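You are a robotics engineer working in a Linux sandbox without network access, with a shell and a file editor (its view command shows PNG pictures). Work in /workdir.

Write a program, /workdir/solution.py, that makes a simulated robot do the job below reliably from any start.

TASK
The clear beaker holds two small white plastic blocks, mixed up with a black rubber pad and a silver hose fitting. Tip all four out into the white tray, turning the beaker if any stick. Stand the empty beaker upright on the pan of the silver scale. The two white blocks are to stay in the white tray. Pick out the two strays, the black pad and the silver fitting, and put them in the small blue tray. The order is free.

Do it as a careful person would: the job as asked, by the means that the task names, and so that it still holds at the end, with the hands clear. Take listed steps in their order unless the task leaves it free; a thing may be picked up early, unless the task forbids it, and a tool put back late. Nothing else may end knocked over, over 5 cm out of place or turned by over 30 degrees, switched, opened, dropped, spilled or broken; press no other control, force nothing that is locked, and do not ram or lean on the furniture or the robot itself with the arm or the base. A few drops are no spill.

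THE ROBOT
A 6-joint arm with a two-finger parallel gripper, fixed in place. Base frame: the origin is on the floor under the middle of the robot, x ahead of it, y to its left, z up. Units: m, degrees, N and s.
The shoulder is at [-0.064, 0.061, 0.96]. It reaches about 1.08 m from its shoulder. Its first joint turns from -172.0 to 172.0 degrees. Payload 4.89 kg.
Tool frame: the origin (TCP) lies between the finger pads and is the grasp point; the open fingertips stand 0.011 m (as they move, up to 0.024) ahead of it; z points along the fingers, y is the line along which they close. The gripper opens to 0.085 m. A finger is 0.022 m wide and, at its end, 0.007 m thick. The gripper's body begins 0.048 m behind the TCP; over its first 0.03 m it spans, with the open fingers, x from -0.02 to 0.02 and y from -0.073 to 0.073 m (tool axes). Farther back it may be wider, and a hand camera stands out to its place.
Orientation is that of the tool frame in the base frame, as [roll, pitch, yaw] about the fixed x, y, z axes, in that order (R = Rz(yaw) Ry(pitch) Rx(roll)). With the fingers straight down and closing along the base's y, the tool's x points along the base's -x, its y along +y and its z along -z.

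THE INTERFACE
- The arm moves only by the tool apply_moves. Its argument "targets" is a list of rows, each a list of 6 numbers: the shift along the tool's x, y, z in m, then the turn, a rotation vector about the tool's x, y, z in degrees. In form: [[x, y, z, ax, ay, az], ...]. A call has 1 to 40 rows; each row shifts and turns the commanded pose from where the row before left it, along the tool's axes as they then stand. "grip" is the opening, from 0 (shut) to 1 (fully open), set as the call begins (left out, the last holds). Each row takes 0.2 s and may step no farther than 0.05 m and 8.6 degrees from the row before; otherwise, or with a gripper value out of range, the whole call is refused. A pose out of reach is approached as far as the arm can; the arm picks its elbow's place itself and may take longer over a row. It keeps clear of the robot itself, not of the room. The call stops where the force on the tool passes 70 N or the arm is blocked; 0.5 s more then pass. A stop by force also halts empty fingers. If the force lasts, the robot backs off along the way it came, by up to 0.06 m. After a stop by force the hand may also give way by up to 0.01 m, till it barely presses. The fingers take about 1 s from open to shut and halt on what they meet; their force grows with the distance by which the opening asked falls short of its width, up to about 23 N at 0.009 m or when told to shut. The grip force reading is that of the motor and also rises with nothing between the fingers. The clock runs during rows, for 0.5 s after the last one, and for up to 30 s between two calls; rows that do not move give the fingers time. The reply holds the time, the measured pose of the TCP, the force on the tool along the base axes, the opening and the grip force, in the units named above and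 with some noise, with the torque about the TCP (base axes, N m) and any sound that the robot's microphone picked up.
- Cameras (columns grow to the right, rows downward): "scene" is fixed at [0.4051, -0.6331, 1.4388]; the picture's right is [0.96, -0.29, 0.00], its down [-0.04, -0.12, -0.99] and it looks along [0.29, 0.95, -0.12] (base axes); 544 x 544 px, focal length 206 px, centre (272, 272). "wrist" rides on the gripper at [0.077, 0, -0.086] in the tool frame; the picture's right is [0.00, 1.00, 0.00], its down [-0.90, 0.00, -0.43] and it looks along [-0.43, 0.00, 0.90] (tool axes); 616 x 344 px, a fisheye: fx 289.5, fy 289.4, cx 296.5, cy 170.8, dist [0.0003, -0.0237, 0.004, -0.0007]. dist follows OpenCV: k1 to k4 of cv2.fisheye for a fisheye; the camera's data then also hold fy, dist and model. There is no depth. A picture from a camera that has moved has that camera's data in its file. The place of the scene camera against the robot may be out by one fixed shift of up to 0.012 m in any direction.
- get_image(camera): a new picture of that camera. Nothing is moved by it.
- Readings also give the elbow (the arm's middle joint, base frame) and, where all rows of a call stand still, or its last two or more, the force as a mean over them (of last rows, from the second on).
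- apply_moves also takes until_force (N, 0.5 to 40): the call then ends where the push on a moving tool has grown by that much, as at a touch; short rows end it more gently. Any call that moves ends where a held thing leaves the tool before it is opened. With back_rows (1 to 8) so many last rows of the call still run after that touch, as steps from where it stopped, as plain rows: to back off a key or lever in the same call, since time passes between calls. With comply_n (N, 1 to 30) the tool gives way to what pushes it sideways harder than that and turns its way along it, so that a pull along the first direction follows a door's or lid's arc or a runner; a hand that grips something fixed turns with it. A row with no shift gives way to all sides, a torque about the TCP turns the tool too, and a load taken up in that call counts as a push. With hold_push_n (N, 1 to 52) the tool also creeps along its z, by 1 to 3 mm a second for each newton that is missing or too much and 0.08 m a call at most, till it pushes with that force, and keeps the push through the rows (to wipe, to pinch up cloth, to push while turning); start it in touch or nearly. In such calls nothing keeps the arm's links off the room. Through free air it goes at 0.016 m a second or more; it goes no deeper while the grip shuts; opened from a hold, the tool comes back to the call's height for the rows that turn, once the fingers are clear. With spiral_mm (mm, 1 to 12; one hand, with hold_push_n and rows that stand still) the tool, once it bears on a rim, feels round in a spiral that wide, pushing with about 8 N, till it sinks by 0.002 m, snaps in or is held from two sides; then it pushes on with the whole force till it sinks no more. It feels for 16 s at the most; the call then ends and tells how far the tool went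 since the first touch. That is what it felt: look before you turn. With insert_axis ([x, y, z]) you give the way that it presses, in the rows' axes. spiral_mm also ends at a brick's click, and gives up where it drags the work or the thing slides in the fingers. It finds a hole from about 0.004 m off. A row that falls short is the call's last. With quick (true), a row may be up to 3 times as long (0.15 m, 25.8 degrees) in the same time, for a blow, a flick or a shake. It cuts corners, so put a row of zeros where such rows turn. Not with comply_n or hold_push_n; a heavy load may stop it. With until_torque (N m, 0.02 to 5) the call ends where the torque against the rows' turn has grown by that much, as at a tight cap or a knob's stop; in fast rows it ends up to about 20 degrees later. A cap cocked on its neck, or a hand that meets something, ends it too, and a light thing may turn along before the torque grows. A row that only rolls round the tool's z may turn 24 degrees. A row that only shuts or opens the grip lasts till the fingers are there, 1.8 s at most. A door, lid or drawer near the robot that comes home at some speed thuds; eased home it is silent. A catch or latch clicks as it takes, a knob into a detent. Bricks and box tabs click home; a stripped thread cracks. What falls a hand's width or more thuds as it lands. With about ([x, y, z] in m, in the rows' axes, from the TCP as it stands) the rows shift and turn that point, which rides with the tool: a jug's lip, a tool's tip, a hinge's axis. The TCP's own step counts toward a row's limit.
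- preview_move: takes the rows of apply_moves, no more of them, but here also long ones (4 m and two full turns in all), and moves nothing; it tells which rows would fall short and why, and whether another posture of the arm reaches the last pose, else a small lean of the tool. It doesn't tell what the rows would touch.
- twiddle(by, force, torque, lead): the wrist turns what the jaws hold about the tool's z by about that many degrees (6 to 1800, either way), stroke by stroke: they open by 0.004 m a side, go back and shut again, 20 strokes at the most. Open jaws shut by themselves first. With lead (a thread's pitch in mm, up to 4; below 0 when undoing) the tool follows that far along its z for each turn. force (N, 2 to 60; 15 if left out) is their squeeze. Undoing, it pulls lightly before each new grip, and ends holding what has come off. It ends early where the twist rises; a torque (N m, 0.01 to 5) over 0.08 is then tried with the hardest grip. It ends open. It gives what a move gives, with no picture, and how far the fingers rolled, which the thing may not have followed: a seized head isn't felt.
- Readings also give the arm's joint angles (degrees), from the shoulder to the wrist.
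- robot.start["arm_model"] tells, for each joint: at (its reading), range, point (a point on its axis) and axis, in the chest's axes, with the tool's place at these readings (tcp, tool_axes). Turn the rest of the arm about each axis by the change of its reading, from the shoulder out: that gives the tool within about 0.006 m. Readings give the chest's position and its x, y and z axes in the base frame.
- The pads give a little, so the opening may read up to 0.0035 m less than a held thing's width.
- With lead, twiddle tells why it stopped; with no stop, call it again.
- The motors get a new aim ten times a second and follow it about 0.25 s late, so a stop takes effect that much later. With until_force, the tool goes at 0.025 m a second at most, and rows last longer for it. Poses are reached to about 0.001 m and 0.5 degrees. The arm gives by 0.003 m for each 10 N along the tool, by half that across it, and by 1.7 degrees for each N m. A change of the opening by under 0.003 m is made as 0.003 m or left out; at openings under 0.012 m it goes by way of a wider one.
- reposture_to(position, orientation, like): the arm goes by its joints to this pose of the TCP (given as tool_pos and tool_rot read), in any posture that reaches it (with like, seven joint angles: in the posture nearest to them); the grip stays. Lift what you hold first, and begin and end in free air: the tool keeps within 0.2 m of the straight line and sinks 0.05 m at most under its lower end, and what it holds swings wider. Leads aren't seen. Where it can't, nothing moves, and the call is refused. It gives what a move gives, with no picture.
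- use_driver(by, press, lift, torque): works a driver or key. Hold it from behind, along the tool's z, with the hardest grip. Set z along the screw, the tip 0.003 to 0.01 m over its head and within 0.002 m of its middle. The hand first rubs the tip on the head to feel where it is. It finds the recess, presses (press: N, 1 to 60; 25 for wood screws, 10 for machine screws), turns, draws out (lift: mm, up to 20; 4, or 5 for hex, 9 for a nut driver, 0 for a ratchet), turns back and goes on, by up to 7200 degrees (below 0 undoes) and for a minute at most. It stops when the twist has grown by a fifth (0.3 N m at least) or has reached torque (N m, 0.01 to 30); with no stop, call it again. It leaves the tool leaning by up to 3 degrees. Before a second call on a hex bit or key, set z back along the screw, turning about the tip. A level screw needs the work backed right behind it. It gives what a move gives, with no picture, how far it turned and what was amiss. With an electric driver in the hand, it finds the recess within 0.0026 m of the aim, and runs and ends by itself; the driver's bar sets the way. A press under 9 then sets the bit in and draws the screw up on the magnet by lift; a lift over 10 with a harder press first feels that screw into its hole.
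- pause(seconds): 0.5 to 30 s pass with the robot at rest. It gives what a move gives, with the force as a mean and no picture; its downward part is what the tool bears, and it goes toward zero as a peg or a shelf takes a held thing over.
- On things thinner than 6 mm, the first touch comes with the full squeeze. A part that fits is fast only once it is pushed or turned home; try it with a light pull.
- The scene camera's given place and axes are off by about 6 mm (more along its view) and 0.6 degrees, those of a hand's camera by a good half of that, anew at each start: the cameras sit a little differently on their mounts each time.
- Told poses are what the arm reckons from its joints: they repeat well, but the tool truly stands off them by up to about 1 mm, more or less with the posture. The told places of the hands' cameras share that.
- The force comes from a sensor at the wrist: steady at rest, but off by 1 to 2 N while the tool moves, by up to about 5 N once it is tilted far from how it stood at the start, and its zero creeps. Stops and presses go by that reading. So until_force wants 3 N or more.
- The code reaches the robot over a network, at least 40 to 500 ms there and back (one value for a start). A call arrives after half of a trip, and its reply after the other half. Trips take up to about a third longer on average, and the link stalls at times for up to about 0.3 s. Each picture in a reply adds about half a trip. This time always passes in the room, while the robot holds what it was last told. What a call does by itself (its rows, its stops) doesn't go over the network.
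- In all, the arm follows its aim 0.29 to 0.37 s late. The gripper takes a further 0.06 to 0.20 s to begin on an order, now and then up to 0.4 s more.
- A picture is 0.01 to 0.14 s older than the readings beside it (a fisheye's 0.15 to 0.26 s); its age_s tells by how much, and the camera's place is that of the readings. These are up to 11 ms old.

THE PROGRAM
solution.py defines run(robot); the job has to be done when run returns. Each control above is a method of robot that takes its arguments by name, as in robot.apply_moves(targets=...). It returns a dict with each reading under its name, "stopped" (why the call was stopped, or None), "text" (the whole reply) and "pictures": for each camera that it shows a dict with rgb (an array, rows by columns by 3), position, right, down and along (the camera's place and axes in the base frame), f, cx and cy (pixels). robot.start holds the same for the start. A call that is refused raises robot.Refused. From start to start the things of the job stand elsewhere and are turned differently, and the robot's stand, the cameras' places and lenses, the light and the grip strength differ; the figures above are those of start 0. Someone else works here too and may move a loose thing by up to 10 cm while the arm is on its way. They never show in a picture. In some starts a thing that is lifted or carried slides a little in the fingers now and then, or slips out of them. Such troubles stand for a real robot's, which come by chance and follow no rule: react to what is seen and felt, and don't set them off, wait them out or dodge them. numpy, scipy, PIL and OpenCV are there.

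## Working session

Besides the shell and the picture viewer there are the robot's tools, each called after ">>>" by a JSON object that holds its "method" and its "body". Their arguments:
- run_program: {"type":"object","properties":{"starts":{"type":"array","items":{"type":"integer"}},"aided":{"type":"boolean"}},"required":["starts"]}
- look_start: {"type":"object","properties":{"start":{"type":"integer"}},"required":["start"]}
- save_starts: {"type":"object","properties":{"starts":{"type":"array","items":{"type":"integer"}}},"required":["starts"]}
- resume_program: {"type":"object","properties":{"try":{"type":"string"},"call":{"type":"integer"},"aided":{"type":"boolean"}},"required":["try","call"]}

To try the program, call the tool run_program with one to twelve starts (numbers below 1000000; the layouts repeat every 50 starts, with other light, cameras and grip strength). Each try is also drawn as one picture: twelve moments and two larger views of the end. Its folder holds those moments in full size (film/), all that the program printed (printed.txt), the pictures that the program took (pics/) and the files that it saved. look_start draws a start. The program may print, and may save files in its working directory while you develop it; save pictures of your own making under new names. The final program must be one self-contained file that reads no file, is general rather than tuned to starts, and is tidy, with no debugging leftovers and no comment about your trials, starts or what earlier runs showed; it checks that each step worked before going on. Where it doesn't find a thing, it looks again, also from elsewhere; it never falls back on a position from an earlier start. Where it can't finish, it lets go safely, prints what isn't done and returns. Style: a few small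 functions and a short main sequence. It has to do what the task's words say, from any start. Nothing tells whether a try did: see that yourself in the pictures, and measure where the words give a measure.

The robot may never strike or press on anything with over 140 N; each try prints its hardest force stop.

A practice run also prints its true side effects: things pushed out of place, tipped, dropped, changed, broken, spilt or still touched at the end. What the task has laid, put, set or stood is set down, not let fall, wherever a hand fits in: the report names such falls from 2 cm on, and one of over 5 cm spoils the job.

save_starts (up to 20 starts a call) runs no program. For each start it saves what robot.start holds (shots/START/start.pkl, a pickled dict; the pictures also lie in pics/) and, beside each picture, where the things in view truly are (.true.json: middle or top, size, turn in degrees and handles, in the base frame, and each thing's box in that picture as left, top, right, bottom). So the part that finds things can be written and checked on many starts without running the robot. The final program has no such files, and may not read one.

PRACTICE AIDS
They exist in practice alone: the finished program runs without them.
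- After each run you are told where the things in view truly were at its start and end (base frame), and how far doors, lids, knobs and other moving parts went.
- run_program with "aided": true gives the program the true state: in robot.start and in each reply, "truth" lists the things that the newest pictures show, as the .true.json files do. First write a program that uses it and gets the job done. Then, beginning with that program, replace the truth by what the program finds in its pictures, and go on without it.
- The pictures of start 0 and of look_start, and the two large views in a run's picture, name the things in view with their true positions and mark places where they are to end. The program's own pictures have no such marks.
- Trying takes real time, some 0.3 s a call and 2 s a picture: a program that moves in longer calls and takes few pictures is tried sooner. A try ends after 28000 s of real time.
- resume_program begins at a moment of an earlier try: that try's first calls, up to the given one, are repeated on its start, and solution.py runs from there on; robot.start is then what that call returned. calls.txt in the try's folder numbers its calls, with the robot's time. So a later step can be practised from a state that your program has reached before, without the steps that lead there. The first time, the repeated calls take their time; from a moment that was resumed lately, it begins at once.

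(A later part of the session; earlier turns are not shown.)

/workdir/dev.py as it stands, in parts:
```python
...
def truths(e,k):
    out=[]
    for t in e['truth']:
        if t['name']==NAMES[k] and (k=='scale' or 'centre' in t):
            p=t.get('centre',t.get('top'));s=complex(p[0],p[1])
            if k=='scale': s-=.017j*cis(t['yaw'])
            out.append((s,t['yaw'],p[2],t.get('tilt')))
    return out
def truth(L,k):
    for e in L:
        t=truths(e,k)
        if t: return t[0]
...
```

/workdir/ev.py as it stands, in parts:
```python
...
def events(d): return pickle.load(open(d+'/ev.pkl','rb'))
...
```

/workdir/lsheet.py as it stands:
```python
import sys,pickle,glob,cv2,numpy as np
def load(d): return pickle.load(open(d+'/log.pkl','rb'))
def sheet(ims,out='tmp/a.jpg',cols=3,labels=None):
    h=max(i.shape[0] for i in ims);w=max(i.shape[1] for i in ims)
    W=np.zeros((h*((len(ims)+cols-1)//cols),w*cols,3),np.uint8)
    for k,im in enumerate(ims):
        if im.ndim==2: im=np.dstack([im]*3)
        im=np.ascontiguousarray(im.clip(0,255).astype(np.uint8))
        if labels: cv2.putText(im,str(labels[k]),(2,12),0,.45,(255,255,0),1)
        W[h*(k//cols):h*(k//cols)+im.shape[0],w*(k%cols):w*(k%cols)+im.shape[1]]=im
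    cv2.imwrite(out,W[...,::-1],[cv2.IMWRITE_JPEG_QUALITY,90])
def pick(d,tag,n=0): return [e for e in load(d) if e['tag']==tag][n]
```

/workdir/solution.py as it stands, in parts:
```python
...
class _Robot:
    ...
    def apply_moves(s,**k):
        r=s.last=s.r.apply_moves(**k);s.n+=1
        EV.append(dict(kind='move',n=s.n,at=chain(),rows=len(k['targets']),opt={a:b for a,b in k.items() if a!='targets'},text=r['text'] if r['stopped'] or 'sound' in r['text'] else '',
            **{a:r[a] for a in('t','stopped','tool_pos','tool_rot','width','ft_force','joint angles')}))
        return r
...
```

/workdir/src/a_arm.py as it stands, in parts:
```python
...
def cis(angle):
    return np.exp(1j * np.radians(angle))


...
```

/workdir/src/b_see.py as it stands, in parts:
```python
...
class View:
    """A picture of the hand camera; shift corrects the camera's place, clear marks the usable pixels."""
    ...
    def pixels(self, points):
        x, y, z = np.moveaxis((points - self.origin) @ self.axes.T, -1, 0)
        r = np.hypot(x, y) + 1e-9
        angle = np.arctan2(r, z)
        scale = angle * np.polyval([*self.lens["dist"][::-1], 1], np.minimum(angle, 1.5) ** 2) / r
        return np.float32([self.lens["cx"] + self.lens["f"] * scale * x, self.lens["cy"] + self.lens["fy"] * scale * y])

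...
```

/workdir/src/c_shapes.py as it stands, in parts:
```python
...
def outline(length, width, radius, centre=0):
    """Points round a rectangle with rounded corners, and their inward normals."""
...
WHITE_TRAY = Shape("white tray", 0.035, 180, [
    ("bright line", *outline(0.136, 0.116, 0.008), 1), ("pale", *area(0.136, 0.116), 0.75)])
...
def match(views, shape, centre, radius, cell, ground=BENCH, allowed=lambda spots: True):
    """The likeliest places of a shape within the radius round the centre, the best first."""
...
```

```bash
cd /workdir && cat src/a_arm.py > solution.py && cat >> solution.py <<'E'
def run(robot):
    R=Rotation.from_euler('xyz',robot.start['tool_rot'],degrees=True)
    for d in ([0,0,.03],[.03,0,0],[0,-.03,0],[0,.03,0],[-.03,0,0]):
        r=robot.preview_move(targets=[[*R.inv().apply(d).tolist(),0,0,0]]);print(d,r['text'][:330])
    r=robot.apply_moves(targets=[[*R.inv().apply([0,0,.03]).tolist(),0,0,0]]);print(r['text'][:700])
E
```

```text
(no output)
```

>>> {"method": "resume_program", "body": {"try": "008_start22", "call": 56, "aided": true}}

```text
start 22: the program ran to its end; ended at 154 s after 6 calls; force stops 0; side effects: beaker tipped; beaker is still touched; picture: runs/009_start22/film.png
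truly, at the start (base frame, m): lab beaker middle [0.383, -0.302, 0.847], turned 101.0 degrees; weighing tray middle [0.209, -0.562, 0.817], turned -163.0 degrees; bench scale pan top [0.832, -0.339, 0.818], turned -135.0 degrees; weighing tray top [0.209, -0.562, 0.804], turned -163.0 degrees; spacer tray middle [0.086, -0.811, 0.807], turned 125.0 degrees; hose fitting middle [0.388, -0.287, 0.815], turned 101.0 degrees; reset button middle [0.431, -0.636, 0.86], slid to -0.0 (shut 0.0, open 0.004); mode dial middle [0.502, -0.601, 0.864], turned to 0.0 degrees (shut 0.0, open 120.0); tester power switch middle [0.55, -0.553, 0.864], turned to 60.0 degrees (shut 0.0, open 60.0); start button middle [0.39, -0.677, 0.86], slid to -0.0 (shut 0.0, open 0.004); emergency stop button middle [0.442, -0.718, 0.878], slid to 0.0 (shut 0.0, open 0.008); print button middle [0.647, -0.496, 0.89], slid to -0.0 (shut 0.0, open 0.004); printer switch middle [0.694, -0.46, 0.895], turned to 60.0 degrees (shut 0.0, open 60.0)
truly, at the end (base frame, m): lab beaker middle [0.245, -0.561, 0.935], turned 159.0 degrees; weighing tray middle [0.209, -0.562, 0.817], turned -163.0 degrees; bench scale pan top [0.832, -0.339, 0.818], turned -135.0 degrees; spacer tray middle [0.086, -0.811, 0.807], turned 125.0 degrees; hose fitting middle [0.2, -0.559, 0.811], turned 178.0 degrees; start button middle [0.39, -0.677, 0.86], slid to -0.0 (shut 0.0, open 0.004); reset button middle [0.431, -0.636, 0.86], slid to -0.0 (shut 0.0, open 0.004); emergency stop button middle [0.442, -0.718, 0.878], slid to 0.0 (shut 0.0, open 0.008); plug-in relay middle [0.255, -0.813, 0.81], turned 45.0 degrees; mode dial middle [0.502, -0.601, 0.864], turned to 0.0 degrees (shut 0.0, open 120.0); relay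 tray middle [0.247, -0.841, 0.809], turned 45.0 degrees; tester power switch middle [0.55, -0.553, 0.864], turned to 60.0 degrees (shut 0.0, open 60.0); plug-in relay middle [0.24, -0.87, 0.81], turned 45.0 degrees; print button middle [0.647, -0.496, 0.89], slid to -0.0 (shut 0.0, open 0.004); empty-socket board middle [0.127, -0.962, 0.81], turned 45.0 degrees
truly, parts that move: reset button slides from 0 (shut) to 4 (open) mm: -0 at the start, -0 to -0 on the way, -0 at the end; mode dial turns from 0 (shut) to 120 (open) degrees: 0 at the start, 0 to 0 on the way, 0 at the end; tester power switch turns from 0 (shut) to 60 (open) degrees: 60 at the start, 60 to 60 on the way, 60 at the end; start button slides from 0 (shut) to 4 (open) mm: -0 at the start, -0 to -0 on the way, -0 at the end; emergency stop button slides from 0 (shut) to 8 (open) mm: 0 at the start, 0 to 0 on the way, 0 at the end; print button slides from 0 (shut) to 4 (open) mm: -0 at the start, -0 to -0 on the way, -0 at the end; printer switch turns from 0 (shut) to 60 (open) degrees: 60 at the start, 60 to 60 on the way, 60 at the end; bench scale tare button slides from 0 (shut) to 2 (open) mm: -0 at the start, -0 to -0 on the way, -0 at the end
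[0, 0, 0.03] would fall short: row 1 (row 1: the arm would meet the robot's body; short by 0.03 m and 0.0 degrees; another posture of the arm reaches the last pose)
[0.03, 0, 0] every row is in reach
[0, -0.03, 0] every row is in reach
[0, 0.03, 0] would fall short: row 1 (row 1: the arm would meet the robot's body; short by 0.03 m and 0.0 degrees; another posture of the arm reaches the last pose)
[-0.03, 0, 0] would fall short: row 1 (row 1: the arm would meet the robot's body; short by 0.03 m and 0.0 degrees; another posture of the arm reaches the last pose)
t: 154.0
tool_pos: [0.2267, -0.5604, 0.9272]
tool_rot: [-179.6, -74.1, 0.0]
ft_force: [1.0, -0.4, 0.4]
torque: [0.15, 0.41, 0.1]
width: 0.068
finger_force: 34.7
joint angles: [-110.4, 27.7, 0.0, 104.7, 81.2, 26.0, 35.9]
elbow: [-0.0022, -0.1881, 1.3358]
out of reach, approached as far as the arm can: row 1 (row 1: the arm would meet the robot's body; short by 0.03 m and 0.0 degrees)
joints allow a turn about the tool's z of: [140.0, -210.0]
chest position: [0.0, 0.0, 0.96]
chest axes: [[1.0, 0.0, 0.0], [0.0, 1.0, 0.0], [0.0, 0.0, 1.0]]
```

```bash
cd /workdir && python - <<'E'
import cv2,numpy as np,glob
f=sorted(glob.glob('runs/008_start22/film/*.png'))
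a=[cv2.imread(x) for x in (f[0],f[-1])];print(a[0].shape)
cv2.imwrite('tmp/a.jpg',np.hstack(a))
E
```

```text
(400, 640, 3)
```

View /workdir/tmp/a.jpg

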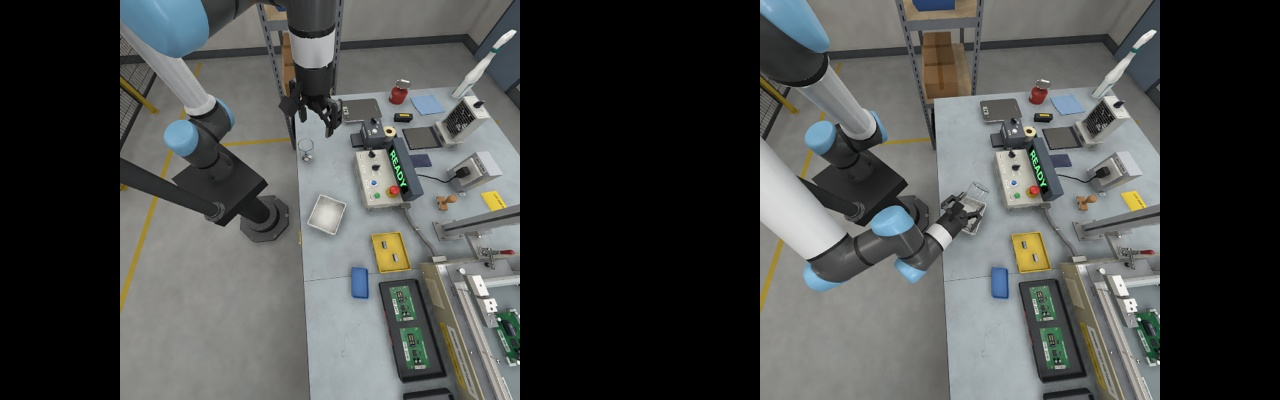

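```bash
cd /workdir
python - <<'E'
from ev import *
ims=[];lab=[]
for d in ['runs/008_start1','runs/008_start16','runs/008_start13']:
    for e in load(d):
        if e['tag'].startswith('persist/pour/slide') or e['tag'].startswith('persist/pour/locate'): ims.append(e['pic']['rgb']);lab.append(e['tag'][8:])
sheet(ims,'tmp/a.jpg',2,lab)
E
```

```text
(no output)
```

View /workdir/tmp/a.jpg

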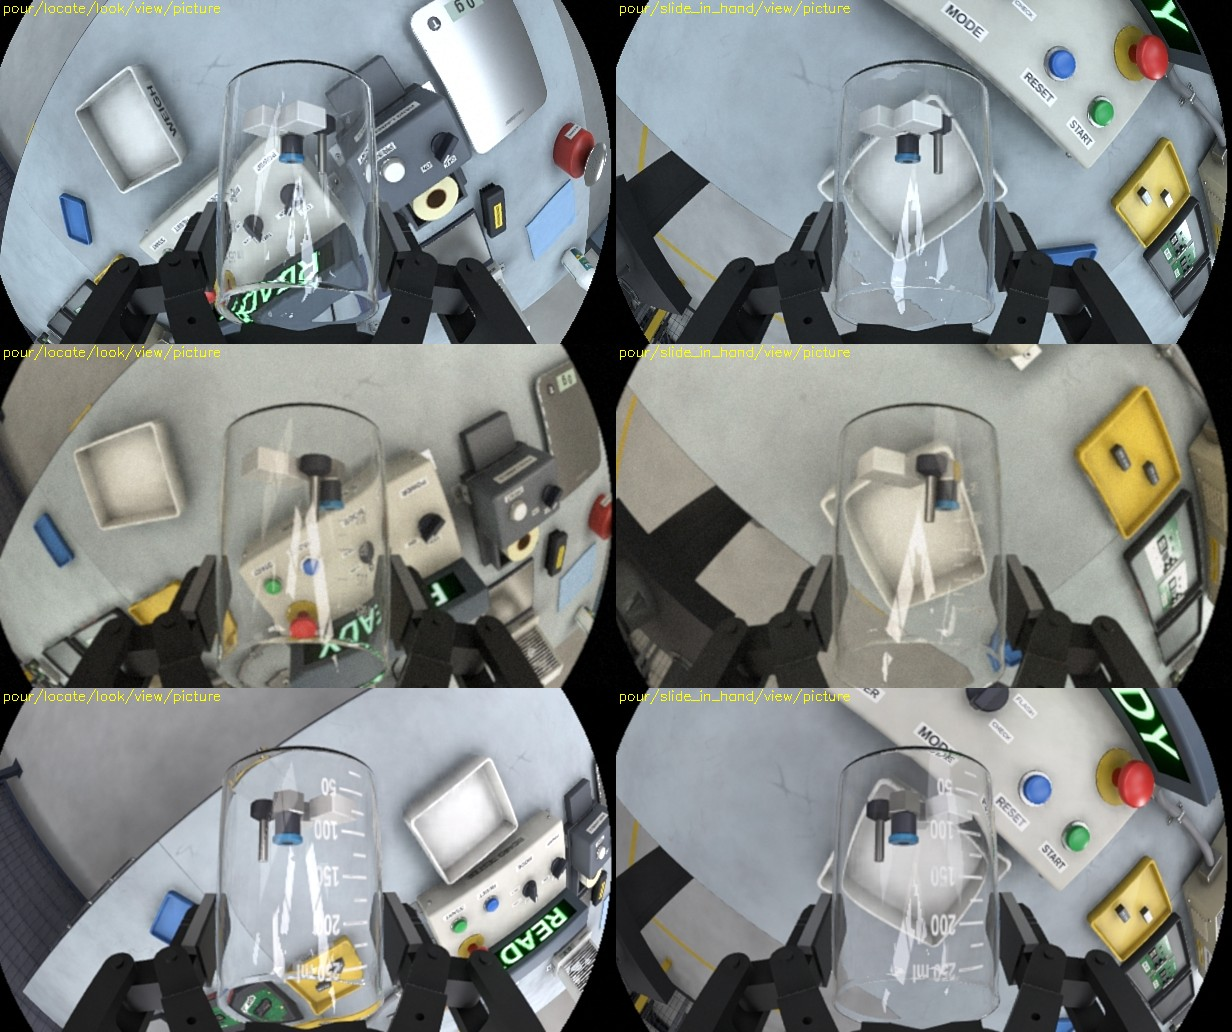

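```bash
cd /workdir && cat > t_moved.py <<'E'
from dev import *
import json
for d in sys.argv[1:]:
    L=load(d);s=int(d.split('start')[-1]);o=''
    for k in('beaker','white tray','blue tray','scale'):
        prev=None
        try:
            th=json.load(open(f'shots/{s}/pics/000_scene.true.json'))['things'];t=truths({'truth':th},k)
            if t: prev=(t[0][0],-1,0,np.array(pickle.load(open(f'shots/{s}/start.pkl','rb'))['tool_pos']))
        except FileNotFoundError: pass
        for i,e in enumerate(L):
            t=truths(e,k)
            if k=='beaker' and e['width']<.08: break
            if t:
                if prev and abs(t[0][0]-prev[0])>.008:
                    dist=lambda p:np.linalg.norm(p-[prev[0].real,prev[0].imag,t[0][2]])
                    o+=f"\n    {k} moved {abs(t[0][0]-prev[0])*1000:.0f} between pic {prev[1]} (t{prev[2]:.0f} d{dist(prev[3]):.2f}) and {i} (t{e.get('t',0):.0f} d{dist(e['p']):.2f}) {e['tag'][:40]}"
                prev=(t[0][0],i,e.get('t',0),e['p'])
    if o: print(d,o)
E
python t_moved.py runs/00[678]_*
```

```text
runs/006_start16 
    white tray moved 72 between pic 12 (t36 d0.40) and 13 (t45 d0.15) tray_held
runs/008_start1 
    white tray moved 13 between pic 20 (t251 d0.10) and 21 (t294 d0.10) sort_strays/locate/look/view/picture
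    white tray moved 25 between pic 23 (t325 d0.10) and 24 (t368 d0.10) sort_strays/locate/look/view/picture
runs/008_start7 
    white tray moved 11 between pic 19 (t245 d0.11) and 20 (t283 d0.10) sort_strays/locate/look/view/picture
    white tray moved 12 between pic 22 (t320 d0.10) and 23 (t357 d0.10) sort_strays/locate/look/view/picture
    white tray moved 9 between pic 25 (t394 d0.10) and 26 (t430 d0.10) sort_strays/locate/look/view/picture
    white tray moved 9 between pic 28 (t468 d0.10) and 29 (t503 d0.10) sort_strays/locate/look/view/picture
```

```bash
cd /workdir && cat > t_glass.py <<'E'
from ev import *
import glob
D=[]
for d in sorted(glob.glob('runs/008_*')):
    E=events(d);L=load(d);cal=[e for e in E if e['kind']=='calibrate'][0]['out']
    e=[e for e in L if e['tag'].startswith('persist/pour/slide')][0];T=truth(L,'white tray')
    v=View(e['pic'],*cal);P=T[0]+outline(.136,.116,.008)[0]*cis(T[1])
    D.append((v,v.pixels(np.c_[P.real,P.imag,np.full(len(P),.835)])))
ims=[]
for v,(u,w) in D[:8]:
    im=cv2.resize(v.rgb[40:300,180:420].astype(np.uint8),None,fx=1.6,fy=1.6)
    for a,b in zip(u[::6],w[::6]): cv2.circle(im,(int((a-180+.5)*1.6),int((b-40+.5)*1.6)),1,(255,0,0),-1)
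    ims.append(im)
sheet(ims,'tmp/a.jpg',4)
E
python t_glass.py
```

```text
(no output)
```

View /workdir/tmp/a.jpg

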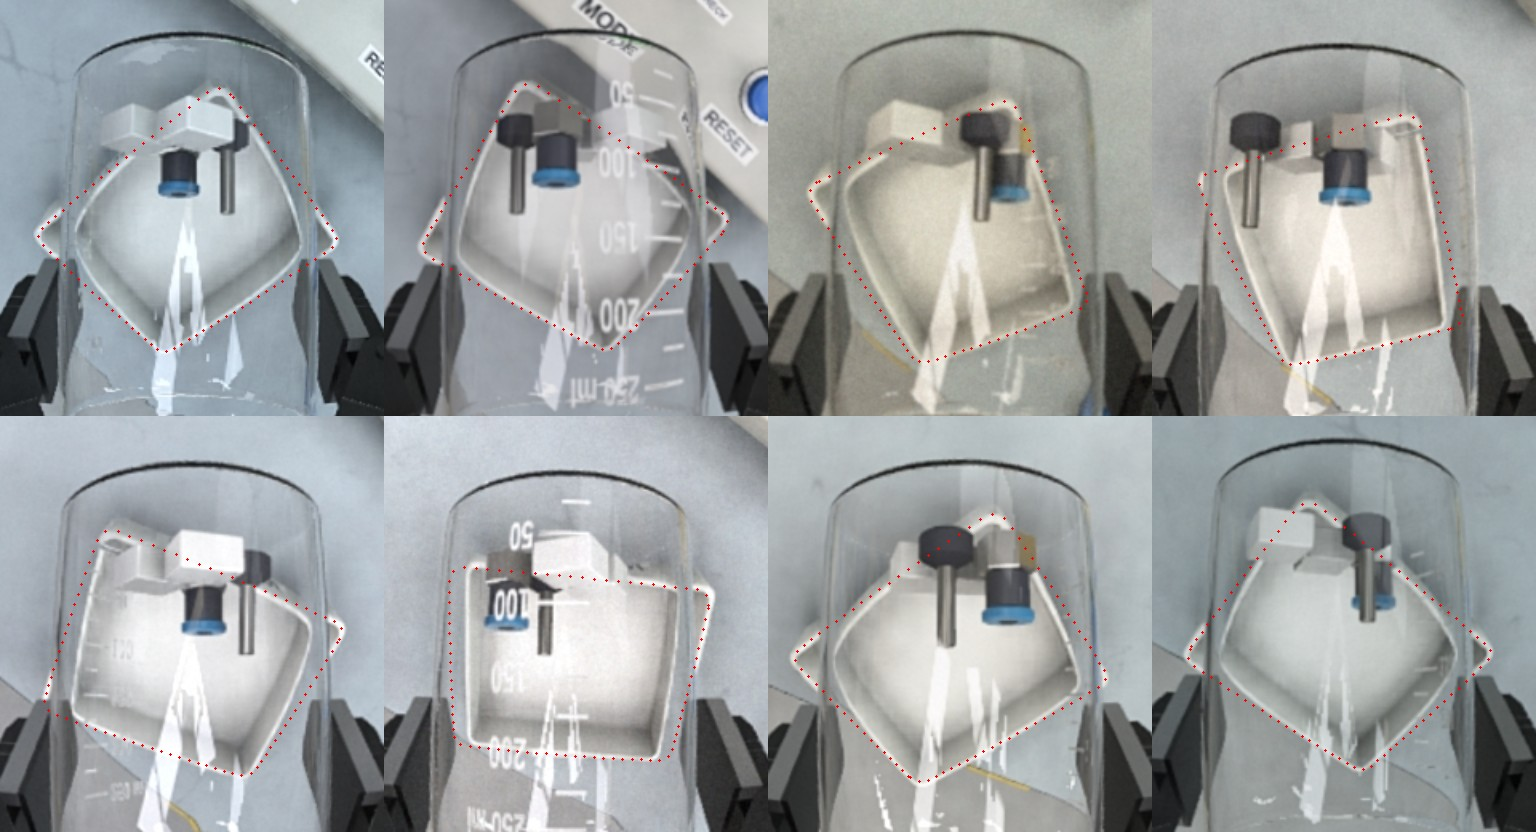

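```bash
cd /workdir && cat > t_glass.py <<'E'
from ev import *
import glob
class Glass(View):
    def pixels(self, points):
        u,v=super().pixels(points);d=(u-self.lens['cx'])/W
        return np.float32([u-K*W*d**3/(1+0.3*d*d),v])
for d in sorted(glob.glob('runs/008_*')):
    E=events(d);L=load(d);cal=[e for e in E if e['kind']=='calibrate'][0]['out']
    e=[e for e in L if e['tag'].startswith('persist/pour/slide')][0];T=truth(L,'white tray')
    o=d[9:]
    for K,W in((0,80),(.15,80),(.25,80),(.35,80)):
        f=match([Glass(e['pic'],*cal)],WHITE_TRAY,T[0],.1,.0015)
        o+=f" | {f[0].score:.2f} e{abs(f[0].spot-T[0])*1000:.0f} {f[1].score if len(f)>1 else 0:.2f}"
    print(o)
E
python t_glass.py
```

```text
start1 | 0.37 e2 0.32 | 0.39 e1 0.24 | 0.69 e0 0.00 | 0.37 e0 0.23
start13 | 0.33 e2 0.26 | 0.35 e2 0.31 | 0.55 e2 0.20 | 0.28 e95 0.27
start16 | 0.33 e5 0.28 | 0.48 e1 0.22 | 0.54 e3 0.19 | 0.32 e1 0.25
start22 | 0.35 e6 0.27 | 0.44 e1 0.28 | 0.47 e3 0.00 | 0.33 e5 0.27
start24 | 0.37 e5 0.00 | 0.47 e0 0.25 | 0.40 e1 0.23 | 0.26 e95 0.22
start30 | 0.48 e12 0.27 | 0.51 e4 0.22 | 0.52 e2 0.22 | 0.34 e57 0.31
start36 | 0.36 e1 0.20 | 0.55 e1 0.24 | 0.40 e1 0.21 | 0.26 e4 0.26
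start5 | 0.36 e2 0.24 | 0.41 e1 0.23 | 0.49 e2 0.00 | 0.29 e1 0.22
start7 | 0.36 e3 0.00 | 0.45 e3 0.28 | 0.53 e3 0.27 | 0.34 e2 0.31
start9 | 0.31 e2 0.28 | 0.42 e2 0.23 | 0.53 e2 0.00 | 0.32 e2 0.22
```

```bash
cd /workdir && python t_drag.py runs/008_* runs/007_start0 2>&1 | grep drag | cut -c1-150
```

```text
008_start1 drag wall 3.2/3.1 tipz 14.1 traymoved 0 pad9 way 25 off-axis 60 moved 21
008_start1 drag wall 9.2/9.2 tipz 14.7 traymoved 13 pad6 way 49 off-axis 1 moved 16
008_start1 drag wall 8.8/8.8 tipz 14.7 traymoved 25 pad6 way 49 off-axis 1 moved 29
008_start1 drag wall 8.7/8.7 tipz 14.7 traymoved 1 pad6 way 48 off-axis 0 moved 2
008_start1 drag wall 8.2/8.2 tipz 14.7 traymoved 5 pad6 way 50 off-axis 0 moved 9
008_start13 drag wall 7.9/7.9 tipz 14.0 traymoved 1 fitting7 way 15 off-axis -90 moved 1
008_start13 drag wall 6.3/6.3 tipz 14.1 traymoved 1 fitting7 way 14 off-axis -78 moved 8
008_start13 drag wall 9.3/9.3 tipz 18.2 traymoved 0 pad6 way 35 off-axis -30 moved 2
008_start13 drag wall 10.8/10.8 tipz 17.9 traymoved 3 pad6 way 34 off-axis -46 moved 3
008_start13 drag wall 12.0/12.0 tipz 18.0 traymoved 1 pad6 way 35 off-axis -44 moved 3
008_start13 drag wall 11.1/11.0 tipz 18.2 traymoved 0 pad6 way 49 off-axis -31 moved 7
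008_start36 drag wall 9.2/8.6 tipz 14.9 traymoved 0 fitting7 way 25 off-axis 150 moved 26
008_start5 drag wall 14.0/7.0 tipz 14.1 traymoved 1 fitting7 way 50 off-axis 15 moved 49
008_start5 drag wall 34.9/34.9 tipz 14.0 traymoved 0 fitting7 way 15 off-axis -1 moved 15
008_start5 drag wall 43.2/38.5 tipz 13.5 traymoved 0 fitting7 way 14 off-axis -2 moved 15
008_start5 drag wall 33.8/26.8 tipz 14.1 traymoved 0 fitting7 way 15 off-axis 178 moved 15
008_start5 drag wall 41.5/38.0 tipz 14.1 traymoved 0
008_start7 drag wall 9.3/9.3 tipz 14.1 traymoved 6 fitting7 way 51 off-axis -0 moved 9
008_start7 drag wall 9.3/9.2 tipz 14.0 traymoved 6 fitting7 way 50 off-axis -15 moved 8
008_start7 drag wall 11.2/11.2 tipz 14.1 traymoved 11 fitting7 way 49 off-axis 1 moved 12
008_start7 drag wall 12.3/12.2 tipz 14.2 traymoved 12 fitting7 way 49 off-axis -0 moved 14
008_start7 drag wall 14.6/14.5 tipz 13.9 traymoved 9 fitting7 way 49 off-axis 0 moved 10
008_start7 drag wall 16.2/16.1 tipz 14.1 traymoved 9 fitting7 way 50 off-axis -0 moved 11
007_start0 drag wall 2.5/2.4 tipz 14.1 traymoved 0 fitting7 way 29 off-axis -151 moved 30
007_start0 drag wall 10.3/3.3 tipz 14.1 traymoved 0 fitting7 way 29 off-axis 30 moved 30
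007_start0 drag wall 2.7/2.7 tipz 14.1 traymoved 0 fitting7 way 30 off-axis -151 moved 30
007_start0 drag wall 10.3/3.3 tipz 14.0 traymoved 0 fitting7 way 29 off-axis 45 moved 30
007_start0 drag wall 4.9/4.8 tipz 14.0 traymoved 0 fitting7 way 29 off-axis -133 moved 31
007_start0 drag wall 10.5/3.5 tipz 13.9 traymoved 0 fitting7 way 29 off-axis 29 moved 30
```

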